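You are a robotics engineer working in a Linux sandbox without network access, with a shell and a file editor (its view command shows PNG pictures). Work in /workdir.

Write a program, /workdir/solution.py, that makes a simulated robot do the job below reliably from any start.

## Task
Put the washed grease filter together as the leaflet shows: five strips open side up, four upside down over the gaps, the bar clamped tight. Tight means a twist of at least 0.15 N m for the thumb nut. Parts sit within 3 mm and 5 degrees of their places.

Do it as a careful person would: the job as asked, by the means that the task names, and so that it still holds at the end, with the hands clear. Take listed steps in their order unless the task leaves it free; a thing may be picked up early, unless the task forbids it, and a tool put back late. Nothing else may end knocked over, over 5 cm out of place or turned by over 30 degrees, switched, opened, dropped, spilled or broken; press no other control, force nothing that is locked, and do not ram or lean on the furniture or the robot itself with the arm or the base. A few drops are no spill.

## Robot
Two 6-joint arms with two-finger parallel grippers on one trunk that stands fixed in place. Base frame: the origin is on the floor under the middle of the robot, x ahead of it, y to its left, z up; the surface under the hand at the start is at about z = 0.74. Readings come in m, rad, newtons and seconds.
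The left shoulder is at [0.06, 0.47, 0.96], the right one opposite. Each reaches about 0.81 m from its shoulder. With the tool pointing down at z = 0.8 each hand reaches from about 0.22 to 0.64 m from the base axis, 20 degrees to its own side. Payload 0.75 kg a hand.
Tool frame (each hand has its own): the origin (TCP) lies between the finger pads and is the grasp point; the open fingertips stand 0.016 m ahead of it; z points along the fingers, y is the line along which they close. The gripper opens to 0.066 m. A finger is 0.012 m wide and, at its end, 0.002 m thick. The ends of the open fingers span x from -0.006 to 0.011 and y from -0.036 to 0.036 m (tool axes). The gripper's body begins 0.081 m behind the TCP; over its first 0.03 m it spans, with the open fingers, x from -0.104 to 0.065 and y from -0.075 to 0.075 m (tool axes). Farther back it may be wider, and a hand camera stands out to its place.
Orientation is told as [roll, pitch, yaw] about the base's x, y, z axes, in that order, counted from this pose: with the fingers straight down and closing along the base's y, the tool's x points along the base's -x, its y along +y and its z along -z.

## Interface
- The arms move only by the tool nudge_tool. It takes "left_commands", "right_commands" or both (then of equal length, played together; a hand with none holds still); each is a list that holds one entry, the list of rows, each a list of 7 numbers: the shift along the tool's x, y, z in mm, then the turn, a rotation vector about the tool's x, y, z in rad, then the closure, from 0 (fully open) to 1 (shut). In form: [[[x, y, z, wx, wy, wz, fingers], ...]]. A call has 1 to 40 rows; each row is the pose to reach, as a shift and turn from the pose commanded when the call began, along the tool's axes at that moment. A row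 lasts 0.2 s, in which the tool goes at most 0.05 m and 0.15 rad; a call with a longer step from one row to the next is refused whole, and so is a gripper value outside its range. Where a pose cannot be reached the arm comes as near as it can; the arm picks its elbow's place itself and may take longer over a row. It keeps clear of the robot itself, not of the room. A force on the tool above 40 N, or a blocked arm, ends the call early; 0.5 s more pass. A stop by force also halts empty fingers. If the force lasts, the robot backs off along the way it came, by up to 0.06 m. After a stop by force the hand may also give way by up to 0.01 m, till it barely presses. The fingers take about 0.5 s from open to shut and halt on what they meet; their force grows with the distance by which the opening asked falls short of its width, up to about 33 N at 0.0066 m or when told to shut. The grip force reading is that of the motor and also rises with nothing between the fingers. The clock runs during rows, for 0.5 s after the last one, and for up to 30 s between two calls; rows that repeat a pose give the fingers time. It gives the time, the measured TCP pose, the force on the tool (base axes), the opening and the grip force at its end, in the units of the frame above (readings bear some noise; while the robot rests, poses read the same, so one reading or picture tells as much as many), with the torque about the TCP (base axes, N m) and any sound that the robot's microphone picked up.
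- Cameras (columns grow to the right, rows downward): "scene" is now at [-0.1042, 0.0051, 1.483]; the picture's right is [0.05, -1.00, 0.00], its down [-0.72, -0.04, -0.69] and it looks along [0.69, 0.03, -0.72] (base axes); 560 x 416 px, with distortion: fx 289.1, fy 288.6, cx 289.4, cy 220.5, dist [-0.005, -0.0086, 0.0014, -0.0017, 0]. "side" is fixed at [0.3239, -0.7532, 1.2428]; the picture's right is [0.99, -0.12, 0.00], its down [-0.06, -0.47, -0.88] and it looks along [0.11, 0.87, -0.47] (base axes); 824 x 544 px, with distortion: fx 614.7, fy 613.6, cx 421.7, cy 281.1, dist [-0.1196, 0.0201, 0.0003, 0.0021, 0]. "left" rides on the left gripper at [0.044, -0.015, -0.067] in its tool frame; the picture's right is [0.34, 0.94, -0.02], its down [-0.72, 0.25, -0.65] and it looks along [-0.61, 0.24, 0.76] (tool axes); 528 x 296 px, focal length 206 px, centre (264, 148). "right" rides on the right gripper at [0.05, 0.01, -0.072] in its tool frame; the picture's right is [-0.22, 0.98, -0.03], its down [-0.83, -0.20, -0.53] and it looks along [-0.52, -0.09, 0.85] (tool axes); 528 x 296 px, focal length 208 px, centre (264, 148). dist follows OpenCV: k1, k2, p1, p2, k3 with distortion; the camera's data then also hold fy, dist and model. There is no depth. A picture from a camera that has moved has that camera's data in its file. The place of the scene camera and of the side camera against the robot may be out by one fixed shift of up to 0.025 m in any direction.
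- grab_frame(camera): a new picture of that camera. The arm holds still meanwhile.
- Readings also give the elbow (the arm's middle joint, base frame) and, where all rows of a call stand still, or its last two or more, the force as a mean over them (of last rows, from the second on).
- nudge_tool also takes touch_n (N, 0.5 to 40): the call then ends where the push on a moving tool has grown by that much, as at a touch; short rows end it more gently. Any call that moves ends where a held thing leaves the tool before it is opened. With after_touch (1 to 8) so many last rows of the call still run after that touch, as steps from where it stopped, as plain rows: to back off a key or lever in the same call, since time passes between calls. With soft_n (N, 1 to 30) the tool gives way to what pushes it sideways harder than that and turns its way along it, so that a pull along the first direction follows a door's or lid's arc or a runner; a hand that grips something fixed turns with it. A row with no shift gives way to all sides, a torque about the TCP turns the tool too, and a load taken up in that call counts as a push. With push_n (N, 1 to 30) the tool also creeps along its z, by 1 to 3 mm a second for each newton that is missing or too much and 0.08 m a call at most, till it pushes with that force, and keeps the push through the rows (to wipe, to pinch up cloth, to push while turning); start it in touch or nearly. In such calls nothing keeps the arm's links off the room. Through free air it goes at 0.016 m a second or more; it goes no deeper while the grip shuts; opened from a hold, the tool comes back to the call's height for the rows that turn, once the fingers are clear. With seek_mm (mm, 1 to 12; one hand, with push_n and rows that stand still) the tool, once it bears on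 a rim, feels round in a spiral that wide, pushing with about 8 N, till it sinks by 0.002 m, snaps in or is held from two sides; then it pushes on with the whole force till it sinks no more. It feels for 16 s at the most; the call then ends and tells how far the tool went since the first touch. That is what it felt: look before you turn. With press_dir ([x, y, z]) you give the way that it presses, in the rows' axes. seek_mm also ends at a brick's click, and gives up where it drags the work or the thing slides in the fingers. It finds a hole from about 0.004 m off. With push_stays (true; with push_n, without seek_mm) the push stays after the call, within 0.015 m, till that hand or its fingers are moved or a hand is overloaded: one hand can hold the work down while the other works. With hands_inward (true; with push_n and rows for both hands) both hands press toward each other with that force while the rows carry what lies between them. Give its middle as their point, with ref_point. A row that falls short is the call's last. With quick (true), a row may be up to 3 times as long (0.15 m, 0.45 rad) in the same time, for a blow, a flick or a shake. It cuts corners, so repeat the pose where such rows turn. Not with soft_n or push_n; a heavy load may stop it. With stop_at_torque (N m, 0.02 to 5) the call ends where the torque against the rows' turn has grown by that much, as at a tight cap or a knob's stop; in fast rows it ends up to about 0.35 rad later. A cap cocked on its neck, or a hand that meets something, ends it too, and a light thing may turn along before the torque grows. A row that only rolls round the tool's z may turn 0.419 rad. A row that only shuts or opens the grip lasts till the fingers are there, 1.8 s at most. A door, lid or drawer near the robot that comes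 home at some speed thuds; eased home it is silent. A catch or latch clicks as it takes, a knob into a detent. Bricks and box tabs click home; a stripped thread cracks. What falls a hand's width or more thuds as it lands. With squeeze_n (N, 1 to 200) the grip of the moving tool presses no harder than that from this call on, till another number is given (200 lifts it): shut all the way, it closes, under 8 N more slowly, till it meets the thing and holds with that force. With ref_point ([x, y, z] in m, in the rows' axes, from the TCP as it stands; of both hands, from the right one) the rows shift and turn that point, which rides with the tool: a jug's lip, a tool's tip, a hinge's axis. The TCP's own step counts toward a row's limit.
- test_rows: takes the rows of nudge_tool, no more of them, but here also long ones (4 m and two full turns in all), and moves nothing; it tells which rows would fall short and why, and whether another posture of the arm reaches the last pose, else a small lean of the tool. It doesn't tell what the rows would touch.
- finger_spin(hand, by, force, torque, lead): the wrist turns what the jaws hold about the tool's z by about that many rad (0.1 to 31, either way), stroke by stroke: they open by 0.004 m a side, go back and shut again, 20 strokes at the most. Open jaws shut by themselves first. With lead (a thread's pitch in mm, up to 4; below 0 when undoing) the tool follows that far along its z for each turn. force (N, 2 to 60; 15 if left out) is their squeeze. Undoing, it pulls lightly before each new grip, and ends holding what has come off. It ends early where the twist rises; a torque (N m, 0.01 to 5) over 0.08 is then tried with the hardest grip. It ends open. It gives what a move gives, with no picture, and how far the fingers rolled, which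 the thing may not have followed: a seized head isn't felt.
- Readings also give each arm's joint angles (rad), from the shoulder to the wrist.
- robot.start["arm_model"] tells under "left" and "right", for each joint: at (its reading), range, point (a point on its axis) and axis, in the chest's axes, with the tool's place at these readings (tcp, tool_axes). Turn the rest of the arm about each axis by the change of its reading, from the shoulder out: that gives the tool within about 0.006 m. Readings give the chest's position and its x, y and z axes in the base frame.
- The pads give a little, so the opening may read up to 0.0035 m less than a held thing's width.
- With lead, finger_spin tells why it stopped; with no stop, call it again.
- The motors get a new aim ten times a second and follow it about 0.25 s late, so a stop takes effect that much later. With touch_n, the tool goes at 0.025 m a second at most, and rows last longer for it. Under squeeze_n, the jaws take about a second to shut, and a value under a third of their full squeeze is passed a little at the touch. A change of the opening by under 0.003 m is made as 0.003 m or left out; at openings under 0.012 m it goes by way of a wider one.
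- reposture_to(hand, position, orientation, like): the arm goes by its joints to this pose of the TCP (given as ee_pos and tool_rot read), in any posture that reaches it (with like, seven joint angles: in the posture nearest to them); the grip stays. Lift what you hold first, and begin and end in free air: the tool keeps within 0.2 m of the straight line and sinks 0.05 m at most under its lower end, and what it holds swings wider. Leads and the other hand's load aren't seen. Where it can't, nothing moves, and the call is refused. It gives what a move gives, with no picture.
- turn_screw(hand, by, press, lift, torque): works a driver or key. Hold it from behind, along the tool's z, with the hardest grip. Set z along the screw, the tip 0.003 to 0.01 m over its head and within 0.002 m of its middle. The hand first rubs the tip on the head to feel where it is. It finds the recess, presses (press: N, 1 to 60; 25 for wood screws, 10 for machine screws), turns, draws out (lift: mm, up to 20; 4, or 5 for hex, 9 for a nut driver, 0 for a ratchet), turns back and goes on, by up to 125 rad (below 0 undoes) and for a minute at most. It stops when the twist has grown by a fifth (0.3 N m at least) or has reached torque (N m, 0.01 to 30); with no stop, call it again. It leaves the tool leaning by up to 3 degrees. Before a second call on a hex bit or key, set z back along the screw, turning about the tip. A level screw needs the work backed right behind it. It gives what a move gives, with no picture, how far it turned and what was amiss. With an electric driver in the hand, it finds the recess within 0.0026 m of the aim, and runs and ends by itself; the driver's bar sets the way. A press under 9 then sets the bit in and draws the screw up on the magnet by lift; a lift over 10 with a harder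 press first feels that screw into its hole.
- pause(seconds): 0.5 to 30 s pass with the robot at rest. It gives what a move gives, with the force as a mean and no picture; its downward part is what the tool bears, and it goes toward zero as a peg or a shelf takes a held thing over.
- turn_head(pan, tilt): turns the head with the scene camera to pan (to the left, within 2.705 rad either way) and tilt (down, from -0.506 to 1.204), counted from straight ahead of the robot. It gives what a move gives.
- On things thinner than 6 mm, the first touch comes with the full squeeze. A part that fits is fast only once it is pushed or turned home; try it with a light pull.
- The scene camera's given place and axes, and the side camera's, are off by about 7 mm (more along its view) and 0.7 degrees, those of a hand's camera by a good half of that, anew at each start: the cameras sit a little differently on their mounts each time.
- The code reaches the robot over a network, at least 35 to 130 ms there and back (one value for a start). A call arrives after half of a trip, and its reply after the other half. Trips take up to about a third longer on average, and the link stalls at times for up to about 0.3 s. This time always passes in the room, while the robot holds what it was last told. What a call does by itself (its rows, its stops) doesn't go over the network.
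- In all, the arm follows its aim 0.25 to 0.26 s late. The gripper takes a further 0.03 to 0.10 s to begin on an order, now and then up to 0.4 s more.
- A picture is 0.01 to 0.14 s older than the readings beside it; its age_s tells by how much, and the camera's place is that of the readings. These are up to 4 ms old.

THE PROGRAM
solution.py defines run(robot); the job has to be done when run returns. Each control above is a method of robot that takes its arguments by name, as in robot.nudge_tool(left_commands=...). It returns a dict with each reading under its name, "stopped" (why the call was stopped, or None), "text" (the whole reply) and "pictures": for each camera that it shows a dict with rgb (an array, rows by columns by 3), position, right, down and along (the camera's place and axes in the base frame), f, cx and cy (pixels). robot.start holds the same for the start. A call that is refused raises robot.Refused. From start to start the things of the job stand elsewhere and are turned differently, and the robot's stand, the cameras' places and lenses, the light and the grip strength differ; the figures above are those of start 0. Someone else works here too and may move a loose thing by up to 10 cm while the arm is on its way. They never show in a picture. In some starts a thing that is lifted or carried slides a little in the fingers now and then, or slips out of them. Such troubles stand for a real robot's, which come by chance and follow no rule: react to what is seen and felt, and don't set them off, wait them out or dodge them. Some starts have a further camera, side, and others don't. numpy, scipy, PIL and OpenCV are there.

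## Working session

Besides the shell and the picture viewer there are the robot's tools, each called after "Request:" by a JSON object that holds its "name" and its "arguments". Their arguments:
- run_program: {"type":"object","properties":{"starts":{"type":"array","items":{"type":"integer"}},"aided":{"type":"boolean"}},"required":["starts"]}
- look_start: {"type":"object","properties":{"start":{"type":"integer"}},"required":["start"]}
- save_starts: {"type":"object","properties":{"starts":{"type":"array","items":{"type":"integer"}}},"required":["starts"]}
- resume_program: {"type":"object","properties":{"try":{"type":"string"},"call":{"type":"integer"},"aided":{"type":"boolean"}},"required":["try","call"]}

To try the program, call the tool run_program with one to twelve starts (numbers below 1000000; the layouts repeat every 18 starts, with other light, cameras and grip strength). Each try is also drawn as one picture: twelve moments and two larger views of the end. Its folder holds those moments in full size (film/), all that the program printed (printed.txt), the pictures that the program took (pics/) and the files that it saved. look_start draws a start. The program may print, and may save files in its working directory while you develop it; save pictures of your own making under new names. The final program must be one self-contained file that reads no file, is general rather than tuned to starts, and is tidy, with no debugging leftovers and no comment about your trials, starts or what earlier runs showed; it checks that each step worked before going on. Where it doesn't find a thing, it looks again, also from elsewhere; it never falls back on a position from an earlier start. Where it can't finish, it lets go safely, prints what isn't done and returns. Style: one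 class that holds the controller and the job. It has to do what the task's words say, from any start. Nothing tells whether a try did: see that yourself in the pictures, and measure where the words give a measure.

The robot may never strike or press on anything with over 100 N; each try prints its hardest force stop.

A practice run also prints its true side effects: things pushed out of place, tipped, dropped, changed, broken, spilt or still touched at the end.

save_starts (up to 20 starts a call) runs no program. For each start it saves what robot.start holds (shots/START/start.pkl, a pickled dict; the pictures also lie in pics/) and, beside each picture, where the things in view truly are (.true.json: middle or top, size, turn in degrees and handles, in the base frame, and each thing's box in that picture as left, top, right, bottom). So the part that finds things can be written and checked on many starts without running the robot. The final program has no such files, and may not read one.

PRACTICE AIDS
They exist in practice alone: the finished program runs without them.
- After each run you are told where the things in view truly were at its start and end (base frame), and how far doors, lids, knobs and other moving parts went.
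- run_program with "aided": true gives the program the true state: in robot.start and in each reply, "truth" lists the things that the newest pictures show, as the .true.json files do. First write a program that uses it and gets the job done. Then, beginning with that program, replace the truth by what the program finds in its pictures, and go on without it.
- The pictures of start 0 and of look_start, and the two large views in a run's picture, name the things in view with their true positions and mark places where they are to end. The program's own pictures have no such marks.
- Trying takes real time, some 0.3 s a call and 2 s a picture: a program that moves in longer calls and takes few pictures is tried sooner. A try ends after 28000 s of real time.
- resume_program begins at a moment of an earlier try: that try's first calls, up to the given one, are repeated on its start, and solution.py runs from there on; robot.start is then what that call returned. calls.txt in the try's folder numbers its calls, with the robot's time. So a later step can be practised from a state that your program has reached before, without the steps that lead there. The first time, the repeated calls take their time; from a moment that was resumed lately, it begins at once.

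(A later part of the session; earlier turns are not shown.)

```bash
cd /workdir && cat src/a_geometry.py src/b_vision.py
```

```text
"""Puts a baffle grease filter together: nine strips, the clamp bar and two thumb nuts.

All parts are found by fitting edge models to pictures. The filter's frame and the robot's
own fingers serve as the targets on which the arms and the hand cameras are calibrated.
Poses are 4 x 4 matrices in the base frame, lengths are metres unless said otherwise.
"""
import functools
import itertools
from types import SimpleNamespace as Record

import cv2
import numpy as np
from scipy.optimize import least_squares, linear_sum_assignment
from scipy.spatial.transform import Rotation

HANDS = {"left": 1, "right": -1}
OTHER = {"left": "right", "right": "left"}
JOINTS = [0, 1, 3, 4, 5, 6]
DOWN = np.diag([-1.0, 1.0, -1.0, 1.0])
WRIST = 0.2
REACH = 0.58
FULL_REACH = 0.598
OPEN = 0.066
TIP = np.array([0.0036, 0.0, 0.016])

# Twists on a nut in N m: the job asks for 0.15, and the rest allows for the readings' error.
TWIST = Record(felt=0.13, enough=0.2, aim=0.27)

# The filter's proportions. Its size is measured, as a factor on these.
PITCH = 0.05
FRAME = Record(x=0.1461, y=0.0912, top=0.0281, inner_x=0.11685, inner_y=0.08645, ledge_y=0.06915,
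               ledge=0.00235, block_y=0.07585, block_top=0.0259, stud_x=0.1315, stud_r=0.0026,
               stud_top=0.048, lower=0.0034, upper=0.0117, bar=0.03, thread=0.0405, tight=0.0345)
STRIP = Record(x=0.0852, y=0.0154, z=0.0082, wall=0.0009, width=0.0319)
BAR = Record(x=0.1455, y=0.0115, top=0.003, grip_x=0.036, grip_y=0.0066, grip_top=0.0262,
             hole_r=0.004)
NUT = Record(r=0.0131, hub=0.0046, top=0.017, hole_r=0.0032, lead=0.001)
BOARD = Record(x=0.408, y=0.155, z=0.012)

# Camera stations for the left hand; the right one's are their mirror images.
# On the frame: the aim's shift along it, the eye's offset from the aim, the hand's yaw.
CALIBRATION_VIEWS = ((0.03, -0.12, 0.05, 0.32, 0.0), (0.06, -0.02, 0.1, 0.24, 0.5),
                     (0.02, -0.18, 0.02, 0.2, -0.2), (0.05, -0.08, 0.2, 0.24, -1.2),
                     (0.05, -0.02, 0.06, 0.24, -1.7), (0.04, -0.08, 0.04, 0.27, 1.5),
                     (0.04, -0.02, 0.06, 0.28, 2.6), (0.02, -0.08, 0.0, 0.25, 3.2),
                     (0.04, -0.1, 0.14, 0.26, 0.3))
# On a stud: the eye's offset from it and the hand's yaw.
STUD_VIEWS = ((-0.17, 0.06, 0.15, -0.3), (0.0, 0.17, 0.19, -1.3))
# Over the table: the aim's x and y, how far ahead of it the eye is, the hand's yaw.
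SURVEY_VIEWS = ((0.27, 0.08, -0.03, 0.0), (0.42, 0.08, -0.06, 0.0), (0.57, 0.08, -0.14, 0.0),
                (0.25, 0.3, 0.02, -1.4), (0.42, 0.22, 0.0, -1.4), (0.55, 0.32, -0.04, -1.4),
                (0.42, 0.42, 0.0, -1.4), (0.26, 0.5, 0.0, 0.0), (0.42, 0.5, -0.06, 0.0),
                (0.58, 0.48, -0.08, 0.0))
WORK_AREA = ((0.1, 0.8), (-0.65, 0.75))

# What the planner counts for things, in units of about one awkward grasp.
COST = Record(pinch=1.0, easy=2.2, relay=2.5, slide=2.5, out_of_reach=7.0)


# ---------------------------------------------------------------- poses

def rigid(rotation, position):
    matrix = np.eye(4)
    matrix[:3, :3], matrix[:3, 3] = rotation, position
    return matrix


def shift(x=0.0, y=0.0, z=0.0):
    return rigid(np.eye(3), (x, y, z))


def turn(x=0.0, y=0.0, z=0.0):
    return rigid(cv2.Rodrigues(np.array([x, y, z], float))[0], 0.0)


def inverse(pose):
    return rigid(pose[:3, :3].T, -pose[:3, :3].T @ pose[:3, 3])


def from_vector(vector):
    return shift(*vector[:3]) @ turn(*vector[3:])


def to_vector(pose):
    return np.r_[pose[:3, 3], Rotation.from_matrix(pose[:3, :3]).as_rotvec()]


def apply(pose, points):
    return np.asarray(points) @ pose[:3, :3].T + pose[:3, 3]


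def adjoint(pose):
    """Carries small shifts and turns from the axes of pose into the axes it is given in."""
    rotation = pose[:3, :3]
    return np.block([[rotation, np.cross(pose[:3, 3], rotation.T).T], [np.zeros((3, 3)), rotation]])


def between(start, end, share):
    return start @ from_vector(share * to_vector(inverse(start) @ end))


def line(start, end, step=0.008):
    count = int(norm((end - start)[:3, 3]) / step) + 1
    return [between(start, end, (k + 1) / count) for k in range(count)]


def heading(pose):
    return np.arctan2(pose[1, 0], pose[0, 0])


def level_at(pose, height):
    return shift(*pose[:2, 3], height) @ turn(z=heading(pose))


def norm(vectors):
    return np.linalg.norm(vectors, axis=-1)


def unit(vectors):
    return vectors / (norm(vectors)[..., None] + 1e-12)


def spread(across, up, lean, swing, pose=None):
    """The root of a pose's covariance in its own axes, told about its z or else the vertical."""
    root = np.diag([across, across, up, lean, lean, swing])
    return root if pose is None else adjoint(rigid(pose[:3, :3].T, 0.0)) @ root


# ---------------------------------------------------------------- kinematics

def chain_of(start, hand):
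    model, chest = start["arm_model"][hand], np.array(start["chest position"])
    axes = Rotation.from_matrix(np.array(model["tool_axes"]).T).as_matrix()
    return Record(at=np.array(model["at"])[JOINTS], limits=np.array(model["range"])[JOINTS],
                  points=np.array(model["point"])[JOINTS] + chest,
                  axes=unit(np.array(model["axis"])[JOINTS]),
                  tool=rigid(axes, np.array(model["tcp"]) + chest))


def forward(chain, angles, with_jacobian=False):
    pose, axes, points = np.eye(4), [], []
    for axis, point, angle in zip(chain.axes, chain.points, angles - chain.at):
        axes.append(pose[:3, :3] @ axis)
        points.append(apply(pose, point))
        rotation = cv2.Rodrigues(axis * angle)[0]
        pose = pose @ rigid(rotation, point - rotation @ point)
    pose = pose @ chain.tool
    if not with_jacobian:
        return pose
    return pose, np.c_[np.cross(axes, pose[:3, 3] - points), axes].T


def backward(chain, pose, angles):
    """The joint angles near the given ones that bring the tool to pose."""
    for _ in range(40):
        reached, jacobian = forward(chain, angles, True)
        error = np.r_[(pose - reached)[:3, 3], to_vector(pose @ inverse(reached))[3:]]
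        if np.abs(error).max() < 1e-6:
            break
        step = np.linalg.solve(jacobian.T @ jacobian + 1e-6 * np.eye(6), jacobian.T @ error)
        angles = angles + step / max(1.0, np.abs(step).max() / 0.5)
    return angles


def wrist_of(pose):
    return pose[:3, 3] - WRIST * pose[:3, 2]


def stretch(chain, pose):
    return norm(wrist_of(pose) - chain.points[1])


def in_range(chain, angles, margin):
    return ((angles > chain.limits[:, 0] + margin) & (angles < chain.limits[:, 1] - margin)).all()


def give(chain, angles):
    """How far each joint hangs off its aim, and how far friction lets it trail, in rad."""
    load = 0.042 * max(norm((wrist_of(forward(chain, angles)) - chain.points[1])[:2]) - 0.2, 0.07)
    return (np.array([0.0, 0.005 + load, 0.011, 0.0, 0.001, 0.0]),
            np.array([0.004, load, 0.008, 0.003, 0.002, 0.006]))


def posture(chain, pose, reach=REACH, margin=0.12):
    """Joint angles for pose with the elbow up and the wrist bent down, or None."""
    if not 0.17 < stretch(chain, pose) < reach:
        return None
    way = wrist_of(pose) - chain.points[1]
    angles = np.array([np.arctan2(way[1], way[0]) * chain.axes[0, 2], 0.3, 1.4, 0.0, 1.4, 0.0])
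    reached, jacobian = forward(chain, angles, True)
    angles[5] = to_vector(pose @ inverse(reached))[3:] @ jacobian[3:, 5]
    angles = backward(chain, pose, angles)
    angles[5] = (angles[5] + np.pi) % (2 * np.pi) - np.pi
    exact = np.abs(forward(chain, angles) - pose).max() < 1e-4
    usual = abs(angles[3]) < 1.4 and angles[4] > 0.3
    return angles if exact and usual and in_range(chain, angles, margin) else None


# ---------------------------------------------------------------- shapes

def box(x, y, z):
    return np.sort(np.array([x, y, z], float).T, axis=0)


def corners(solid):
    return np.array(list(itertools.product(*solid.T)))


def box_edges(solid):
    return [(a, b) for a, b in itertools.combinations(corners(solid), 2) if (a != b).sum() == 1]


def ring(x, z, radius, count):
    angles = np.linspace(0, 2 * np.pi, count + 1)
    radius = 2 * radius / (1 + np.cos(np.pi / count))
    points = np.c_[x + radius * np.cos(angles), radius * np.sin(angles), np.full(count + 1, z)]
    return list(zip(points, points[1:]))


def shape_of(edges, solids, size=1.0, rods=(), dark=()):
    """Edges, the boxes that hide them, upright rods (x, radius, foot, top) and black spots."""
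    edges = size * np.array(edges, float)
    return Record(edges=edges, solids=size * np.reshape(solids, (-1, 2, 3)),
                  rods=size * np.reshape(rods, (-1, 4)), dark=size * np.reshape(dark, (-1, 3)),
                  bounds=np.array([edges.min((0, 1)) * (1, 1, 0), edges.max((0, 1))]))


def frame_shape(size):
    f, edges, solids, rods = FRAME, [], [], []
    outline = [(-0.00805, f.ledge), (-0.00805, 0.0211), (-0.00585, f.block_top),
               (0.00585, f.block_top), (0.00805, 0.0211), (0.00805, f.ledge)]
    for side in (-1, 1):
        x, y, inner_x, inner_y = side * np.array([f.x, f.y, f.inner_x, f.inner_y])
        solids += [box((inner_x, x), (-y, y), (0, f.top)), box((-x, x), (inner_y, y), (0, f.top)),
                   box((-x, x), (side * f.ledge_y, y), (0, f.ledge))]
        for b, z in ((f.inner_y, f.top), (f.ledge_y, 0)):
            edges.append(((inner_x, -b, z), (inner_x, b, z)))
        for b, z in ((inner_y, f.top), (inner_y, f.ledge), (side * f.ledge_y, f.ledge)):
            edges.append(((-inner_x, b, z), (inner_x, b, z)))
        for a in (-inner_x, inner_x):
            edges += [((a, inner_y, f.ledge), (a, inner_y, f.top)),
                      ((a, inner_y, f.ledge), (a, side * f.ledge_y, f.ledge))]
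        for middle in (np.arange(4) - 1.5) * PITCH:
            face = np.array([(middle + a, side * f.block_y, z) for a, z in outline])
            back = np.array([(middle + a, inner_y, z) for a, z in outline])
            edges += [(ends[k - 1], ends[k]) for ends in (face, back) for k in range(6)]
            edges += [(face[k], back[k]) for k in (0, 2, 3, 5)]
            solids += [box((middle - a, middle + a), (side * f.block_y, y), (0, z))
                       for a, z in outline[3:5]]
        rods.append((side * f.stud_x, f.stud_r, f.top, f.stud_top))
        edges += ring(side * f.stud_x, f.stud_top, f.stud_r, 6)
    return shape_of(edges + box_edges(box((-f.x, f.x), (-f.y, f.y), (0, f.top))), solids, size, rods)


def strip_shape(size, roll=0.0):
    """A channel along x, open side up unless rolled over."""
    x, y, z, wall = STRIP.x, STRIP.y, STRIP.z, STRIP.wall
    edges, solids = [], [box((-x, x), (-y, y), (-z, wall - z))]
    for side in (-1, 1):
        solids.append(box((-x, x), (side * y, side * (y - wall)), (-z, z)))
        edges += [((-x, side * b, c), (x, side * b, c))
                  for b, c in ((y, z), (y, -z), (y - wall, wall - z))]
        end = [(side * x, b, c) for b, c in ((-y, z), (-y, -z), (y, -z), (y, z))]
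        edges += zip(end, end[1:])
    edges, solids = apply(turn(x=roll), edges), np.sort(apply(turn(x=roll), solids), axis=1)
    foot = (0, 0, edges[..., 2].min())
    edges, solids = edges - foot, solids - foot
    return shape_of(edges[edges[..., 2].min(1) > 0.002] if roll else edges, solids, size)


def bar_shape(size):
    """A flat plate along x with two holes and a black grip."""
    solids = [box((-BAR.x, BAR.x), (-BAR.y, BAR.y), (0, BAR.top)),
              box((-BAR.grip_x, BAR.grip_x), (-BAR.grip_y, BAR.grip_y), (BAR.top, BAR.grip_top))]
    edges = [(a, b) for solid in solids for a, b in box_edges(solid) if a[2] > 0]
    for side in (-1, 1):
        edges += ring(side * FRAME.stud_x, BAR.top, BAR.hole_r, 8)
    return shape_of(edges, solids, size, dark=[(x, 0, 0.02) for x in (-0.025, 0, 0.025)])


def nut_shape(size):
    """A knurled disc that stands on a narrow hub."""
    edges = ring(0, NUT.hub, NUT.r, 20) + ring(0, NUT.top, NUT.r, 20) + ring(0, NUT.top, NUT.hole_r, 8)
    dark = [(x, y, 0.011) for x in (-0.005, 0.005) for y in (-0.005, 0.005)]
    return shape_of(edges, [], size, [(0, NUT.r, NUT.hub, NUT.top)], dark)


def board_shape(size):
    solid = box((-BOARD.x, BOARD.x), (-BOARD.y, BOARD.y), (-BOARD.z, 0))
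    return shape_of([(a, b) for a, b in box_edges(solid) if a[2] == 0], [solid], size)


def finger_hulls(gap):
    """Convex pieces that wrap the fingers, in the tool's axes."""
    wedge = [(x, y, 16) for x in (-1.5, 8.5) for y in (0, 2.3)]
    wedge += [(x, y, -46) for x in (-24, 21.5) for y in (5, 29)]
    heel = [(x, y, z) for y in (4, 29)
            for x, z in ((16, -24), (27, -40), (29, -46), (27, -54), (24, -64), (-30, -64), (-26, -46))]
    return [(np.array(piece) / 1000 + (0, gap / 2, 0)) * (1, side, 1)
            for piece in (wedge, heel) for side in (-1, 1)]


def body_hulls():
    """Boxes that wrap the rest of a hand: slide, wrist, bracket and camera."""
    return [corners(box(*sides)) / 1000 for sides in (
        ((-28, 28), (-77, 77), (-105, -62)), ((-40, 32), (-35, 35), (-230, -100)),
        ((-106, -25), (-28, 28), (-135, -81)), ((25, 72), (-32, 32), (-96, -62)))]


def finger_outline(gap):
    """Points on the fingers' silhouette and its directions, with the finger to one same side."""
    points, directions = [], []
    for side in (-1, 1):
        path = np.array([(-21.1, 5.5, -39.9), (-1.2, 0, 16), (8.4, 0, 16), (8.4, 2.2, 16),
                         (14.7, 15.5, -14.9)])
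        path = (path / 1000 + (0, gap / 2, 0)) * (1, side, 1)
        for a, b, count in zip(path, path[1:], (30, 8, 0, 24)):
            points += [a + (b - a) * t for t in np.linspace(0.12, 0.9, count)]
            directions += [side * unit(a - b)] * count
    return np.array(points), np.array(directions)


def lattice(solid, spacing):
    return np.array(list(itertools.product(
        *(np.linspace(a, b, int((b - a) / spacing) + 2) for a, b in solid.T))))


@functools.cache
def hand_points(gap):
    """Points on a hand's surface, the fingertips' first."""
    points = [(TIP[0] + x, side * (gap / 2 + y), TIP[2] - back)
              for back in (0, 0.003, 0.006, 0.009, 0.012, 0.016, 0.02, 0.026, 0.034, 0.045, 0.06)
              for x in (-0.0048 - 0.36 * back, 0, 0.0048 + 0.21 * back)
              for y in (0, 0.0022 + 0.43 * back) for side in (-1, 1)]
    return np.concatenate([points, *(lattice(hull[[0, -1]], 0.04) for hull in body_hulls())])


def distances(points, pose, solids):
    """How far points are from the nearest of some boxes; below nought inside."""
    local = np.moveaxis(apply(inverse(pose), points), -1, 0)
    return np.min([np.max([np.abs(x - (a + b) / 2) - (b - a) / 2 for x, a, b in zip(local, *solid)], 0)
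                   for solid in solids], axis=0)


def placed(poses, points):
    """The points as each of many poses places them."""
    poses = np.asarray(poses)
    return points @ poses[..., :3, :3].swapaxes(-1, -2) + poses[..., None, :3, 3]
< truncated lines 349-480 >
...ape.rods:
        a, b = (np.array([[foot + 1.5e-4], [top - 1.5e-4]]) - points[:, 2]) / rays[:, 2]
        enter, leave = np.minimum(a, b).clip(min=0), np.maximum(a, b).clip(max=1)
        start, way = points[:, :2] - (x, 0), rays[:, :2]
        nearest = np.clip(-(start * way).sum(1) / (way * way).sum(1), enter, leave)
        covered |= (leave > enter) & (norm(start + nearest[:, None] * way) < 0.97 * radius)
    return covered


def edge_samples(view, shape, pose, others=(), spacing=6):
    """Points on the edges that the view shows, in the shape's axes, their directions and edges."""
    to_camera = inverse(view.pose) @ pose
    eye, edges = inverse(to_camera)[:3, 3], [shape.edges]
    for x, radius, foot, top in shape.rods:
        a, b = radius * unit(np.array([-eye[1], eye[0] - x]))
        edges.append([[(x + s * a, s * b, foot), (x + s * a, s * b, top)] for s in (-1, 1)])
    edges = np.concatenate(edges)
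    ends = apply(to_camera, edges)
    depth = np.maximum(ends[..., 2], 0.05)
    length = norm(np.diff(ends[..., :2] / depth[..., None], axis=1)[:, 0]) * view.focal[0]
    counts = np.clip(np.ceil(length / spacing - 0.25), 0, 150).astype(int)
    index = np.repeat(np.arange(len(edges)), counts)
    t = (np.arange(len(index)) - (np.cumsum(counts) - counts)[index] + 0.5) / counts[index]
    t = t * depth[index, 0] / (t * depth[index, 0] + (1 - t) * depth[index, 1])
    directions = edges[index, 1] - edges[index, 0]
    points = edges[index, 0] + directions * t[:, None]
    seen = apply(to_camera, points)
    keep = (seen[:, 2] > 0.03) & in_sight(view, project(view, seen))
    keep[keep] = ~hidden(points[keep], eye, shape)
    for other in others:
        into = inverse(other.pose) @ pose
        keep[keep] = ~hidden(apply(into, points[keep]), apply(into, eye), other.shape)
    return points[keep], unit(directions[keep]), index[keep]


def edge_normals(view, pose, points, directions):
    pixels = pixels_of(view, apply(pose, points))
    along = unit(pixels_of(view, apply(pose, points + 1e-4 * directions)) - pixels)
    return pixels, along[:, ::-1] * (-1, 1)


def edge_peaks(view, pixels, normals, reach, rising=False):
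    """Where along each normal the colour changes fastest, and how far each such place counts."""
    steps = np.arange(-reach - 1.5, reach + 1.6, 0.5)
    line = pixels[:, None] + steps[:, None] * normals[:, None]
    along = (normals[:, ::-1] * (1, -1))[:, None]
    profile = np.mean([read(view.lab, line + k * along, cv2.INTER_CUBIC) for k in (-1.5, 0, 1.5)], 0)
    slope = (profile[:, 4:] + profile[:, 3:-1] - profile[:, 1:-3] - profile[:, :-4]) / 3
    slope = slope[..., 0].clip(min=0) if rising else norm(slope)
    a, b, c = slope[:, :-2], slope[:, 1:-1], slope[:, 2:]
    peak = np.where((b > a) & (b >= c), b, 0)
    offsets = steps[3:-3] + (peak > 0) * 0.25 * (c - a) / np.maximum(2 * b - a - c, 1e-6)
    return offsets, peak ** 2 / (peak ** 2 + 4) * np.sqrt(peak / (peak.max(1, keepdims=True) + 1e-6))


def align(views, sampler, pose, expected, root, widths=(2.0, 1.3, 0.9, 0.7), rising=False):
    """Draws a model's edges onto those in the pictures, held back toward the expected pose."""
    stiffness = np.linalg.inv(root @ root.T)
    for width in widths:
        batches = []
        for view in views:
            points, directions = sampler(view, pose)
            if len(points):
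                pixels, normals = edge_normals(view, pose, points, directions)
                peaks = edge_peaks(view, pixels, normals, np.ceil(2.5 * width + 1), rising)
                batches.append((view, points, pixels, normals, *peaks))
        if not batches:
            return Record(pose=pose, score=0.0, count=0, information=np.zeros((6, 6)))
        for _ in range(4):
            information, pull, matched = np.zeros((6, 6)), np.zeros(6), []
            for view, points, pixels, normals, offsets, strengths in batches:
                to_camera = inverse(view.pose) @ pose
                seen = apply(to_camera, points)
                misses = offsets - ((project(view, seen) - pixels) * normals).sum(1)[:, None]
                votes = strengths * np.exp(-0.5 * (misses / width) ** 2)
                total = votes.sum(1)
                weights = total / (total + 0.25)
                slope = normals * view.focal / seen[:, 2:]
                slope = np.c_[slope, -(slope * seen[:, :2]).sum(1) / seen[:, 2]] @ to_camera[:3, :3]
                jacobian = np.c_[slope, np.cross(points, slope)]
                weighted = jacobian.T * weights / (2 * width) ** 2
                information += weighted @ jacobian
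                pull += weighted @ ((votes * misses).sum(1) / (total + 1e-9))
                matched.extend(weights)
            pull -= stiffness @ to_vector(inverse(expected) @ pose)
            pose = pose @ from_vector(np.linalg.solve(information + stiffness, pull))
    return Record(pose=pose, score=np.mean(matched), count=len(matched), information=information)


def refine(views, shape, pose, root, others=(), expected=None, **options):
    def sampler(view, at):
        return edge_samples(view, shape, at, others)[:2]
    return align(views, sampler, pose, pose if expected is None else expected, root, **options)


def edge_votes(view, pose, points, directions):
    """How clearly, 0 to 1, the picture has an edge at each of these points along its direction."""
    pixels, normals = edge_normals(view, pose, points, directions)
    offsets, strengths = edge_peaks(view, pixels, normals, 2)
    votes = (strengths * np.exp(-0.5 * offsets ** 2)).sum(1).clip(max=1)
    agreement = (unit(read(edge_field(view), pixels[None])[0]) * doubled(normals)).sum(1)
    return np.sqrt(votes) * agreement.clip(min=0)


def support(views, shape, pose, others=()):
    """How well the pictures bear out a pose, 0 to 1. A short edge that is missing counts too."""
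    totals, counts = np.zeros((2, len(shape.edges) + 2 * len(shape.rods)))
    for view in views:
        points, directions, index = edge_samples(view, shape, pose, others, 4)
        if len(points):
            np.add.at(totals, index, edge_votes(view, pose, points, directions))
            np.add.at(counts, index, 1)
    if counts.sum() < 12:
        return 0.0
    proof = np.exp(np.average(np.log((totals + 0.5) / (counts + 1)), weights=counts / (counts + 12)))
    return proof * min(0.4 + darkness(views, apply(pose, shape.dark)), 1) if len(shape.dark) else proof


def hollowness(views, shape, pose):
    """How clearly slanting views show the corners of a strip's floor, as only an open one can."""
    length, width, _ = shape.bounds[1]
    votes = [0.5]
    for view in best_views(views, shape, pose, 8):
        eye = apply(inverse(pose), view.pose[:3, 3])
        points = np.linspace((-0.8 * length, 0, 0.001), (0.8 * length, 0, 0.001), 20)
        points[:, 1] = -0.94 * width * np.sign(eye[1])
        if 0.3 < abs(eye[1]) / eye[2] < 1.2:
            seen = in_sight(view, pixels_of(view, apply(pose, points)))
            votes.extend(edge_votes(view, pose, points, np.array([1, 0, 0]))[seen])
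    return np.mean(votes)


def best_views(views, shape, pose, count):
    """The views that show most of a shape, from near and from above."""
    def worth(view):
        way = view.pose[:3, 3] - pose[:3, 3]
        seen = in_sight(view, pixels_of(view, apply(pose, corners(shape.bounds))))
        return (seen.mean() - 0.3) * way[2] / norm(way) ** 2
    return [view for view in sorted(views, key=worth, reverse=True)[:count] if worth(view) > 0]


def search(views, shape, pose, root, others=(), draws=1500):
    """The best fit within a spread around pose: random trials, narrowed down, then aligned."""
    batches, random = [], np.random.default_rng(0)
    for view in views:
        points, directions, _ = edge_samples(view, shape, pose, others)
        keep = random.permutation(len(points))[:max(60, 300 // len(views))]
        if len(keep) > 5:
            _, normals = edge_normals(view, pose, points[keep], directions[keep])
            batches.append((view, np.float32(points[keep]), np.float32(doubled(normals))))
    trials = random.normal(size=(draws, root.shape[1]))
    for blur, scatter in ((3.0, 0.4), (2.0, 0.2), (1.4, 0.1), (1.0, 0.05), (0.8, 0.0)):
        moves = trials @ root.T
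        turns = Rotation.from_rotvec(moves[:, 3:]).as_matrix()
        score, count = np.zeros(len(moves)), 1
        for view, points, wanted in batches:
            to_camera = inverse(view.pose) @ pose
            seen = points @ np.float32(to_camera[:3, :3] @ turns).transpose(0, 2, 1)
            seen += np.float32(apply(to_camera, moves[:, :3]))[:, None]
            field = read(cv2.GaussianBlur(edge_field(view), (0, 0), blur), project(view, seen))
            score += (field[..., 0] * wanted[:, 0] + field[..., 1] * wanted[:, 1]).clip(min=0).sum(1)
            count += len(points)
        trials = trials[np.argsort(0.002 * (trials ** 2).sum(1) - score / count)[:30]]
        if scatter:
            trials = np.repeat(trials, 20, axis=0)
            trials = trials + scatter * random.normal(size=trials.shape)
    fits = [refine(views, shape, pose @ from_vector(root @ trial), root, others, pose)
            for trial in (trials[0], trials[15])]
    return max(fits, key=lambda fit: fit.score)


def best_fit(views, shape, guesses, others, margin):
    """The proof and pose of the best of some searches; later ones must be better by a margin."""
    best = (-1.0, None)
    for guess, root in guesses:
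        pose = search(views, shape, guess, root, others).pose
        proof = support(views, shape, pose, others)
        if proof > best[0] + margin:
            best = (proof, pose)
    return best


def fit_fingers(view, gap):
    """The tool's pose as a hand camera shows it, from the fingers' dark silhouette."""
    points, directions = finger_outline(gap)
    _, normals = edge_normals(view, np.eye(4), points, directions)
    place = np.zeros(3)
    for step, blur in ((0.003, 4.0), (0.0007, 1.5)):
        light = cv2.GaussianBlur(np.minimum(view.lab[..., 0], 40), (0, 0), blur)
        trials = place + step * np.array(list(itertools.product(range(-6, 7), repeat=3)))
        pixels = pixels_of(view, points + trials[:, None])
        contrast = read(light, pixels + blur * normals) - read(light, pixels - blur * normals)
        place = trials[contrast.mean(1).argmax()]
    root = adjoint(view.pose) @ spread(0.005, 0.006, 0.005, 0.005)
    return align([view], lambda *_: (points, directions), shift(*place), np.eye(4), root,
                 (3.0, 2.0, 1.2, 0.7, 0.5), rising=True)


def darkness(views, points):
    """The share of the sightings of these points in which they look black."""
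    shades = []
    for view in views:
        pixels = pixels_of(view, points)
        shades.extend(read(view.lab, pixels[None])[0, in_sight(view, pixels), 0])
    return np.mean(np.array(shades) < 45) if shades else 1.0


def plan_view(views, area, height, cell=0.002):
    """The views' edges and colours laid onto a level plane, steep and near views counting most."""
    x, y = np.meshgrid(np.arange(*area[0], cell), np.arange(*area[1], cell))
    grid = np.float32(np.dstack([x, y, np.full_like(x, height)]))
    field, colour, total = np.zeros(x.shape, complex), np.zeros(grid.shape), np.zeros(x.shape)
    for view in views:
        pixels = pixels_of(view, grid)
        distance = norm(grid - view.pose[:3, 3])
        weight = in_sight(view, pixels) * (view.pose[2, 3] - height) ** 3 / distance ** 4
        edge = read(edge_field(view), pixels)
        normal = np.sqrt(edge[..., 0] + 1j * edge[..., 1])
        along_y, along_x = np.gradient(pixels[..., 0] - 1j * pixels[..., 1])
        normal = (normal * along_x).real + 1j * (normal * along_y).real
        field += weight * norm(edge) * (normal / (np.abs(normal) + 1e-9)) ** 2
        colour += weight[..., None] * read(view.lab, pixels)
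        total += weight
    return Record(field=field / (total + 0.1), colour=np.float32(colour / (total[..., None] + 1e-9)),
                  seen=total > 0.1, corner=np.array([area[0][0], area[1][0]]), cell=cell)


def turned(plan, angle):
    """Lays a plan's x along a heading: a function for its images, and one from pixels to places."""
    rows, columns = plan.field.shape
    rotation = turn(z=angle)[:2, :2]
    size = np.int32(np.abs(rotation.T) @ (columns, rows))
    matrix = np.c_[rotation, np.array([columns, rows]) / 2 - rotation @ size / 2]

    def warp(image):
        return cv2.warpAffine(np.float32(image), matrix, tuple(size),
                              flags=cv2.INTER_LINEAR | cv2.WARP_INVERSE_MAP)
    return warp, lambda column, row: plan.corner + plan.cell * matrix @ (column, row, 1)


def line_evidence(plan, angle):
    """How much each cell of a plan looks like an edge along this heading."""
    strength = np.abs(plan.field)
    agreement = -(plan.field * np.exp(-2j * angle)).real / (strength + 1e-9)
    return strength * agreement.clip(min=0) ** 3


def summits(score, count):
    rows, columns = np.nonzero((score >= cv2.dilate(score, np.ones((7, 7)))) & (score > 0.05))
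    best = np.argsort(-score[rows, columns])[:count]
    return zip(score[rows, columns][best], columns[best], rows[best])


def rectangles(plan, half_length, half_width, count, headings=(0, np.pi)):
    """The likeliest level poses, at height nought, of a rectangle's outline in a plan."""
    a, b, found = round(half_length / plan.cell), round(half_width / plan.cell), []
    for angle in np.arange(*headings, 0.004 / half_length):
        warp, place = turned(plan, angle)
        sides = cv2.blur(warp(line_evidence(plan, angle)), (2 * a + 1, 3))
        ends = cv2.blur(warp(line_evidence(plan, angle + np.pi / 2)), (5, 2 * b + 1))
        score = (np.sqrt(np.abs(np.roll(sides, b, 0) * np.roll(sides, -b, 0)))
                 + max(0.25, b / a) * (np.roll(ends, a, 1) + np.roll(ends, -a, 1)))
        found += [(value, shift(*place(column, row)) @ turn(z=angle))
                  for value, column, row in summits(score, count)]
    chosen = []
    for _, pose in sorted(found, key=lambda entry: -entry[0]):
        offsets = [np.abs(inverse(other) @ pose) for other in chosen]
        if all(o[0, 3] > 0.03 or o[1, 3] > 0.008 or o[1, 0] > 0.2 for o in offsets):
            chosen.append(pose)
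        if len(chosen) == count:
            break
    return chosen


def dark_spots(plan, radius, count):
    """The likeliest places of a black disc in a plan."""
    light = np.float32(np.where(plan.seen, plan.colour[..., 0], 30).clip(25, 55) / 30)
    radius /= plan.cell
    size = 2 * int(1.5 * radius) + 1
    around = cv2.morphologyEx(light, cv2.MORPH_CLOSE,
                              cv2.getStructuringElement(cv2.MORPH_ELLIPSE, (size, size)))
    score = cv2.GaussianBlur(around - light, (0, 0), 0.6 * radius)
    return [shift(*(plan.corner + plan.cell * np.array([column, row])))
            for _, column, row in summits(score, count)]
```

```bash
cd /workdir && sed -n 345,409p src/a_geometry.py; sed -n 1,75p src/b_vision.py
```

```text
def placed(poses, points):
    """The points as each of many poses places them."""
    poses = np.asarray(poses)
    return points @ poses[..., :3, :3].swapaxes(-1, -2) + poses[..., None, :3, 3]


def footprint(shape, spacing=0.016):
    return lattice(shape.bounds * (1, 1, 0), spacing)[::2]


def ground_gap(points, thing):
    """The least distance, seen from above, of each row of points from a thing."""
    column = thing.shape.bounds + [[0, 0, -1], [0, 0, 1]]
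    return distances(points, level_at(thing.pose, 0.75), [column]).min(-1)


def grasps_at(places, depths, headings, width):
    """Tool poses in a part's axes, upright or leaning, with the fingertips some depth under a place."""
    return [Record(pose=shift(x, y, top - depth) @ turn(z=angle) @ turn(y=lean) @ DOWN @ shift(*-TIP),
                   width=width, opening=max(width + 0.0075, 0.0125), lean=lean, depth=depth,
                   cost=cost + 7 * lean ** 2 + 1.2 * (depth < depths[0]))
            for x, y, top, cost in places for depth in depths for angle in headings
            for lean in (0, -0.16, 0.16, -0.32, 0.32, -0.48, 0.48, -0.68, 0.68)]


def kinds_of(size):
    """For each kind of part its shape, its grasps and the turns that leave it as it is."""
    half, full = (0, np.pi), np.arange(16) * np.pi / 8

    def along_strip(y, cost):
        return [(size * x, size * y, size * 2 * STRIP.z, cost + 900 * x * x)
                for x in np.arange(-3, 4) * 0.015]

    across = grasps_at(along_strip(0, 0), (0.011, 0.007), half, size * STRIP.width)
    by_wall = grasps_at(along_strip(-STRIP.y, COST.pinch) + along_strip(STRIP.y, COST.pinch),
                        (0.011, 0.007), half, 0.0013)
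    by_grip = grasps_at([(size * x, 0, size * BAR.grip_top, 3000 * x * x) for x in np.arange(-2, 3) * 0.01],
                        (0.016, 0.01), half, size * 2 * BAR.grip_y)
    by_rim = grasps_at([(0, 0, size * NUT.top, 0)], (0.01, 0.006), full, size * 2 * NUT.r)
    by_end = grasps_at([(size * side * FRAME.stud_x, size * y, size * FRAME.top, 200 * y * y)
                        for side in (-1, 1) for y in (-0.07, -0.05, -0.03, 0.03, 0.05, 0.07)],
                       (0.0062,), (-np.pi / 2, np.pi / 2), size * (FRAME.x - FRAME.inner_x))
    return {name: Record(name=name, shape=shape, grasps=grasps, turns=[turn(z=a) for a in turns],
                         costs=np.array([grasp.cost for grasp in grasps]),
                         wrists=np.array([wrist_of(grasp.pose) for grasp in grasps]),
                         hands=np.array([apply(g.pose, hand_points(g.opening)) for g in grasps]))
            for name, shape, grasps, turns in (
                ("lower strip", strip_shape(size), across + by_wall, half),
                ("upper strip", strip_shape(size, np.pi), across, half),
                ("bar", bar_shape(size), by_grip, half),
                ("nut", nut_shape(size), by_rim, full),
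                ("frame", frame_shape(size), by_end, (0,)))}


def seats_of(size):
    """The parts' places in the frame in the leaflet's order, and how deep each goes in."""
    rows = (("lower strip", np.arange(-2, 3) * PITCH, FRAME.lower, FRAME.top),
            ("upper strip", np.arange(-1.5, 2) * PITCH, FRAME.upper, FRAME.top),
            ("bar", [0], FRAME.bar, FRAME.stud_top),
            ("nut", [-FRAME.stud_x, FRAME.stud_x], FRAME.thread, FRAME.stud_top))
    return [Record(name=name, pose=shift(size * x, 0, size * z) @ turn(z=np.pi / 2 * ("strip" in name)),
                   depth=size * (mouth - z), part=None, turned=0.0, twist=0.0)
            for name, places, z, mouth in rows for x in places]


# ---------------------------------------------------------------- pictures

def view_of(picture):
    """A picture without distortion, with its camera."""
    focal = np.array([picture["f"], picture.get("fy", picture["f"])])
    centre = np.array([picture["cx"], picture["cy"]]) - 0.5
    rgb = np.ascontiguousarray(picture["rgb"])
    if picture.get("dist") is not None:
        matrix = np.array([[focal[0], 0, centre[0]], [0, focal[1], centre[1]], [0, 0, 1]])
        rgb = cv2.undistort(rgb, matrix, np.array(picture["dist"], float))
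    lab = cv2.cvtColor(rgb.astype(np.float32) / 255, cv2.COLOR_RGB2Lab)
    gain = np.clip(70 / max(np.percentile(lab[..., 0], 85), 1), 0.8, 2.0)
    axes = Rotation.from_matrix(np.c_[picture["right"], picture["down"], picture["along"]])
    return Record(lab=lab * np.float32(gain * np.array([1, 1.5, 1.5])), focal=focal, centre=centre,
                  pose=rigid(axes.as_matrix(), picture["position"]),
                  free=np.ones(lab.shape[:2], np.uint8), field=None)


def project(view, points):
    """Pixels of points given in the camera's axes."""
    return points[..., :2] / np.maximum(points[..., 2:], 1e-3) * view.focal + view.centre


def pixels_of(view, points):
    return project(view, apply(inverse(view.pose), points))


def read(image, pixels, method=cv2.INTER_LINEAR):
    pixels = np.float32(pixels)
    return cv2.remap(image, pixels[..., 0], pixels[..., 1], method, borderMode=cv2.BORDER_REPLICATE)


def in_sight(view, pixels):
    size = np.array(view.free.shape[::-1])
    inner = np.clip(np.rint(pixels), 3, size - 4).astype(int)
    return (np.abs(inner - pixels) <= 0.5).all(-1) & (view.free[inner[..., 1], inner[..., 0]] > 0)


def blank_out(view, hulls):
    """Marks what lies behind these convex bodies as unseen."""
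    for hull in hulls:
        points = apply(inverse(view.pose), hull)
        if points[:, 2].mean() > 0:
            outline = cv2.convexHull(np.int32(np.rint(project(view, points))))
            cv2.fillConvexPoly(view.free, outline, 0)
            cv2.polylines(view.free, [outline], True, 0, 8)


def doubled(normals):
    return np.c_[normals[:, 0] ** 2 - normals[:, 1] ** 2, 2 * normals.prod(1)]


def edge_field(view):
    """For each pixel the edge's strength, 0 to 1, as a vector at twice the angle of its normal."""
    if view.field is None:
        smooth = cv2.GaussianBlur(view.lab, (0, 0), 0.7)
        gx, gy = cv2.Sobel(smooth, -1, 1, 0) / 8, cv2.Sobel(smooth, -1, 0, 1) / 8
        field = np.dstack([(gx * gx - gy * gy).sum(2), 2 * (gx * gy).sum(2)])
        field = cv2.GaussianBlur(field, (0, 0), 0.7)
        view.field = field * (view.free / (norm(field) + 5.0))[..., None]
    return view.field


def hidden(points, eye, shape):
    """Which points the shape hides from the eye, all in the shape's axes."""
    rays = eye - points
    rays = np.where(np.abs(rays) < 1e-9, 1e-9, rays)
    a = (shape.solids[:, 0] + 1.5e-4 - points[:, None]) / rays[:, None]
    b = (shape.solids[:, 1] - 1.5e-4 - points[:, None]) / rays[:, None]
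    covered = (np.maximum(a, b).min(2).clip(max=1) > np.minimum(a, b).max(2).clip(min=0)).any(1)
    for x, radius, foot, top in shape.rods:
        a, b = (np.array([[foot + 1.5e-4], [top - 1.5e-4]]) - points[:, 2]) / rays[:, 2]
        enter, leave = np.minimum(a, b).clip(min=0), np.maximum(a, b).clip(max=1)
        start, way = points[:, :2] - (x, 0), rays[:, :2]
        nearest = np.clip(-(start * way).sum(1) / (way * way).sum(1), enter, leave)
```

```bash
cd /workdir && cat src/c_job.py src/d_motion.py
```

```text
class Setback(Exception):
    """A step did not work out; the job looks again and goes on from what it finds."""


class FilterAssembly:
    def __init__(self, robot):
        self.robot, self.reading = robot, robot.start
        self.arms = {}
        for hand in HANDS:
            read_pose = self.read_pose(hand)
            mount = inverse(read_pose) @ view_of(robot.start["pictures"][hand]).pose
            self.arms[hand] = Record(chain=chain_of(robot.start, hand), told_mount=mount, mount=mount,
                                     offsets=np.zeros(6), command=read_pose, closure=0.0,
                                     bias=np.zeros(6), lead=np.zeros(6), fingers=None,
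                                     part=None, grasp=None, hold=None, origin=None)
        self.size = self.level = self.frame = self.board = self.kinds = None
        self.parts, self.seats, self.phantoms = [], [], []

    # ------------------------------------------------------------ readings

    def read_pose(self, hand):
        rotation = Rotation.from_euler("xyz", self.reading[f"{hand}_tool_rot"]).as_matrix()
        return rigid(rotation, self.reading[f"{hand}_ee_pos"]) @ DOWN

    def angles(self, hand, pose=None):
        near = np.array(self.reading[f"{hand}_joint angles"])[JOINTS]
        return backward(self.arms[hand].chain, self.read_pose(hand) if pose is None else pose, near)

    def tool(self, hand):
        """Where the tool truly is."""
        arm = self.arms[hand]
        return forward(arm.chain, self.angles(hand) + arm.offsets)

    def gap(self, hand):
        return self.reading[f"{hand}_finger_gap"]

    def look(self, hand):
        """A new picture of a hand's camera, with the hands blanked out."""
        arm = self.arms[hand]
        view = view_of(self.robot.grab_frame(camera=hand)["pictures"][hand])
        view.hand, view.angles = hand, self.angles(hand, view.pose @ inverse(arm.told_mount))
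        view.tool = forward(arm.chain, view.angles + arm.offsets)
        view.pose = view.tool @ arm.mount
        blank_out(view, [apply(view.tool, hull) for hull in finger_hulls(self.gap(hand))])
        blank_out(view, [apply(self.tool(OTHER[hand]), hull)
                         for hull in finger_hulls(self.gap(OTHER[hand])) + body_hulls()])
        return view

    def look_with_both(self):
        return [self.look(hand) for hand in HANDS]

    # ------------------------------------------------------------ calibration

    def calibrate_fingers(self, hand):
        arm, view = self.arms[hand], self.look(hand)
        view.pose, view.free[:] = arm.told_mount, 1
        fit = fit_fingers(view, self.gap(hand))
        if fit.score < 0.55:
            raise Setback(f"the {hand} camera doesn't show its fingers clearly")
        arm.mount = arm.fingers = inverse(fit.pose) @ arm.told_mount

    def spot_frame(self, view, level, sizes):
        """The best fit of the frame anywhere in one view, and its size."""
        plan = plan_view([view], ((0.15, 0.8), (-0.45, 0.55)), level + FRAME.top, 0.003)
        fits = [(search([view], frame_shape(size), shift(z=level) @ pose,
                        spread(0.01, 0.008, 0.01, 0.03), draws=500), size)
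                for size in sizes for pose in rectangles(plan, size * FRAME.x, size * FRAME.y, 8)]
        return max(fits, key=lambda entry: entry[0].score * (entry[0].count > 90))

    def adjust(self, views, guess):
        """Fits joint offsets, camera mounts and the frame to its sightings; gives each view the
        spread within which it should show the frame."""
        scales = np.r_[np.tile(np.r_[0.02, 0.02, 0.02, 0.05, 0.04, 0.05, [0.0005] * 3, [0.005] * 3], 2),
                       0.02, 0.02, 0.015, 0.02, 0.03]

        def assume(values):
            values = values * scales
            for arm, own in zip(self.arms.values(), values[:24].reshape(2, 12)):
                arm.offsets = own[:6]
                arm.mount = shift(*TIP) @ from_vector(own[6:]) @ shift(*-TIP) @ arm.fingers
            self.frame.pose = guess.pose @ shift(*values[24:27]) @ turn(z=values[27])
            self.size = guess.size + values[28]
            for view in views:
                arm = self.arms[view.hand]
                view.pose = forward(arm.chain, view.angles + arm.offsets) @ arm.mount
            poses = np.array([inverse(view.pose) @ self.frame.pose for view in views])
            poses[:, :3, 3] /= self.size
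            return poses

        def misfits(values):
            rows = [values]
            for view, pose in zip(views, assume(values)):
                if view.sighting:
                    miss = view.sighting.weight @ to_vector(inverse(view.sighting.pose) @ pose)
                    view.misfit = norm(miss)
                    rows.append(miss * np.sqrt(np.log1p(miss @ miss / 16) * 16 / (miss @ miss)))
            return np.concatenate(rows)

        result = least_squares(misfits, guess.values, ftol=1e-3, max_nfev=12)
        guess.values = result.x
        root = np.linalg.cholesky(np.linalg.inv(result.jac.T @ result.jac))
        varied = np.array([assume(result.x + 0.1 * column) for column in root.T])
        for k, (view, pose) in enumerate(zip(views, assume(result.x))):
            moves = 10 * np.array([to_vector(inverse(pose) @ other) for other in varied[:, k]]).T
            moves = np.c_[moves, 1.5 * self.play(view, self.frame.pose)]
            view.root = np.linalg.cholesky(moves @ moves.T)
        self.frame.shape = frame_shape(self.size)

    def play(self, view, pose):
        """How far what calibration leaves over may shift a pose seen in this view."""
        wrist = view.pose @ inverse(self.arms[view.hand].mount) @ shift(z=-WRIST)
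        return adjoint(inverse(pose) @ wrist) @ spread(0.0004, 0.0004, 0.002, 0.003)

    def sight_frame(self, view, draws):
        fit = search([view], self.frame.shape, self.frame.pose, view.root, draws=draws)
        view.sighting, view.score = None, fit.score * (fit.count > 100)
        if view.score > 0.6:
            play = self.play(view, fit.pose)
            covariance = np.linalg.inv(fit.information + np.eye(6)) + play @ play.T
            pose = inverse(view.pose) @ fit.pose
            pose[:3, 3] /= self.size
            view.sighting = Record(pose=pose, weight=np.linalg.inv(np.linalg.cholesky(covariance)))

    def calibrate(self, views):
        guess = Record(pose=self.frame.pose, size=self.size, values=np.zeros(29))
        for view in views:
            view.sighting = None
        for trusted, draws in ((1, 5000), (4, 2000), (None, 600), (None, 100)):
            self.adjust(views, guess)
            for view in views:
                self.sight_frame(view, draws)
            if draws == 5000: DEBUG(np.array([view.score for view in views]))  #D
            for hand in HANDS if trusted else ():
                own = sorted((view for view in views if view.hand == hand), key=lambda v: -v.score)
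                for view in own[trusted:]:
                    view.sighting = None
        self.adjust(views, guess)
        for hand in HANDS:
            if sum(view.hand == hand and view.misfit < 6 for view in views if view.sighting) < 6:
                raise Setback(f"the {hand} camera's sightings of the frame don't agree")
        DEBUG('misfit', np.array([v.misfit if v.sighting else -1 for v in views]).round(1), 'size', self.size)  #D

    # ------------------------------------------------------------ moving

    def send(self, hand, aims, may_stop=False, **options):
        """Commands these poses, one a row, and tells whether the arm went through them all."""
        arm = self.arms[hand]
        for first in range(0, len(aims), 20):
            rows = [[*(to_vector(inverse(arm.command) @ aim) * np.repeat([1000, 1], 3)).tolist(),
                     arm.closure] for aim in aims[first:first + 20]]
            self.reading = self.robot.nudge_tool(**{f"{hand}_commands": [rows]}, **options)
            arm.command = aims[first + len(rows) - 1]
            trouble = self.reading["stopped"] or next(
                (why for name, why in self.reading.items() if "out of reach" in name), None)
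            if 'sound' in self.reading['text'] or 'heard' in self.reading['text']: DEBUG('   SOUND', [l for l in self.reading['text'].split('\n') if 'sound' in l or 'heard' in l])  #D
            if trouble:
                arm.command = self.read_pose(hand)
                if may_stop:
                    return False
                raise Setback(f"the {hand} arm stopped short: {trouble}")
        return True

    def withdraw(self, hand):
        """Goes straight up, and learns the commanded pose anew after a call that ended early."""
        arm = self.arms[hand]
        pose = shift(z=np.clip(1.0 - arm.command[2, 3], 0, 0.05)) @ arm.command
        self.send(hand, line(arm.command, pose), may_stop=True)
        self.reposture(hand, self.within_reach(hand, self.read_pose(hand), REACH))

    def within_reach(self, hand, pose, reach):
        way = self.arms[hand].chain.points[1] - wrist_of(pose)
        return shift(*unit(way) * max(norm(way) - reach, 0)) @ pose

    def reposture(self, hand, pose):
        """Goes by the joints, after which the commanded pose is known for certain."""
        orientation = Rotation.from_matrix((pose @ DOWN)[:3, :3]).as_euler("xyz")
        self.reading = self.robot.reposture_to(hand=hand, position=pose[:3, 3].tolist(),
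                                               orientation=orientation.tolist(),
                                               like=list(self.reading[f"{hand}_joint angles"]))
        self.arms[hand].command, self.arms[hand].bias = pose, np.zeros(6)

    def set_gap(self, hand, gap):
        arm = self.arms[hand]
        arm.closure = float(max(1 - gap / OPEN, 0))
        self.send(hand, [arm.command] * 2)

    def aims(self, hand, way, leads):
        """The poses to command for these true joint angles, each reached from a given side."""
        arm = self.arms[hand]
        aims = [arm.command]
        for angles, arm.lead in zip(way, leads):
            sag, trail = give(arm.chain, angles)
            start = aims[-1]
            aim = forward(arm.chain, angles - arm.offsets - arm.bias - sag + arm.lead * trail)
            move = to_vector(inverse(start) @ aim)
            count = int(max(norm(move[:3]) / 0.035, norm(move[3:]) / 0.14)) + 1
            aims += [between(start, aim, (k + 1) / count) for k in range(count)]
        return aims[1:]

    def follow(self, hand, poses, **options):
        """Leads the tool through true poses, making up for the joints' sag and friction."""
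        arm = self.arms[hand]
        way, leads = [self.angles(hand) + arm.offsets], [arm.lead]
        for pose in poses:
            angles = backward(arm.chain, self.within_reach(hand, pose, FULL_REACH), way[-1]) - arm.offsets
            angles = np.clip(angles, *(arm.chain.limits + (0.03, -0.03)).T) + arm.offsets
            leads.append(np.clip(leads[-1] + (angles - way[-1]) / 0.003, -1, 1))
            way.append(angles)
        return self.send(hand, self.aims(hand, way[1:], leads[1:]), **options)

    def settle(self, hand, pose, points=(TIP,), within=0.0012, tries=5):
        """Brings points of the tool over their places. Every joint comes in from the side that a
        way down goes on from, so that friction acts alike each time."""
        arm = self.arms[hand]
        angles = backward(arm.chain, pose, self.angles(hand))
        lead = np.where(backward(arm.chain, shift(z=-0.01) @ pose, angles) - angles > -0.001, 1, -1)
        back = angles - lead * (0.003, 0.006, 0.005, 0.005, 0.005, 0.005)
        for attempt in range(tries):
            self.send(hand, self.aims(hand, [back, back, angles], [-lead, -lead, lead]))
            miss = apply(self.tool(hand), points) - apply(pose, points)
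            if norm(miss * (1, 1, 0.4)).max() < within * (1 + attempt / tries):
                break
            arm.bias += (self.angles(hand) + arm.offsets - angles) / min(attempt + 1.4, 3)
        DEBUG('   settle', attempt + 1, (miss * 1000).ravel().round(1))  #D

    def posture(self, hand, pose, reach=REACH):
        arm = self.arms[hand]
        angles = posture(arm.chain, pose, reach)
        return angles if angles is not None and in_range(arm.chain, angles - arm.offsets, 0.1) else None

    def load_points(self, hand):
        """Points on a hand and on what it holds, in the tool's axes."""
        arm, points = self.arms[hand], hand_points(self.gap(hand))
        if arm.part is None:
            return points
        return np.r_[points, apply(arm.hold, corners(arm.part.shape.bounds))]

    def travel(self, hand, goal):
        """Goes up, across and down to a pose, and keeps what the hand holds level on the way."""
        arm, start, points = self.arms[hand], self.tool(hand), self.load_points(hand)
        angles = posture(arm.chain, goal, FULL_REACH + 0.004, 0.03)
        if angles is None:
            raise Setback(f"the {hand} arm can't reach where it should go")
        change = angles - self.angles(hand)
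        whole = goal @ inverse(start)
        swing = np.arctan2(whole[1, 0] - whole[0, 1], whole[0, 0] + whole[1, 1])
        swing += 2 * np.pi * np.rint((HANDS[hand] * (change[5] - change[0]) - swing) / (2 * np.pi))
        lean = to_vector(turn(z=-swing) @ whole)[3:]
        floor = max(apply(part.pose, corners(part.shape.bounds))[:, 2].max()
                    for part in self.things(arm.part)) + (0.012 if self.seats else 0.05)
        count = int(max(norm((goal - start)[:3, 3]) / 0.028, np.hypot(swing, norm(lean)) / 0.12)) + 2
        way = []
        for share in np.linspace(0, 1, count):
            pose = turn(z=share * swing) @ turn(*share * lean) @ start
            pose[:3, 3] = start[:3, 3] + share * (goal - start)[:3, 3]
            pose[2, 3] += max(floor - apply(pose, points)[:, 2].min(), 0)
            pose[2, 3] += max(-self.leaflet_clearance(apply(pose, points)), 0)
            way.append(pose)
        if norm((goal - start)[:2, 3]) < 0.015 and abs(swing) < 0.2:
            way = [start]
        self.follow(hand, line(start, way[0]) + way + line(way[-1], goal))

    def vantage(self, hand, target, offset, yaw):
        """A tool pose from which the camera sees target, from about that offset."""
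        arm = self.arms[hand]
        upright = turn(z=yaw) @ DOWN
        sight = (upright @ arm.mount)[:3, :3] @ unit(np.array([0, -0.35, 0.94]))
        eye = np.array(target) + offset
        for _ in range(14):
            axis = np.cross(sight, unit(target - eye))
            pose = turn(*unit(axis) * np.arcsin(norm(axis))) @ upright
            pose[:3, 3] = eye - (pose @ arm.mount)[:3, 3]
            way = (wrist_of(pose) - arm.chain.points[1]) * (1, 1, 0)
            if norm(way) > 0.15 and way[0] > 0.09 and self.posture(hand, pose) is not None:
                return pose
            eye += 0.02 * unit(np.array([0.35, 0.3 * HANDS[hand], eye[2]]) - eye)
        return None

    def tour(self, hand, stations):
        """Takes a picture from each (target, offset, yaw) that the arm can get to."""
        poses = [pose for pose in (self.vantage(hand, *station) for station in stations)
                 if pose is not None]
        views = []
        while poses:
            here = inverse(self.tool(hand))
            poses.sort(key=lambda pose: -norm(to_vector(here @ pose) * (4, 4, 4, 1, 1, 1)))
            self.travel(hand, poses.pop())
            views.append(self.look(hand))
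        return views

    def park(self, hand):
        pose = shift(0.26, 0.55 * HANDS[hand], 1.05) @ DOWN
        if norm((self.tool(hand) - pose)[:3, 3]) > 0.05:
            self.travel(hand, pose)

    def watch(self, hand, target, *clear_of):
        """Puts a hand where its camera sees target, well away from where the other is and will be."""
        side, other = HANDS[hand], OTHER[hand]
        away = max([0.29] + [0.28 + side * (pose[1, 3] - target[1]) for pose in clear_of])
        pose = self.vantage(hand, target, (-0.06, side * away, 0.26), -side * 1.3)
        if pose is None:
            self.park(hand)
        elif norm((self.tool(hand) - pose)[:3, 3]) > 0.03:
            if side * (pose - self.tool(other))[1, 3] < 0.18:
                self.park(other)
            self.travel(hand, pose)
```

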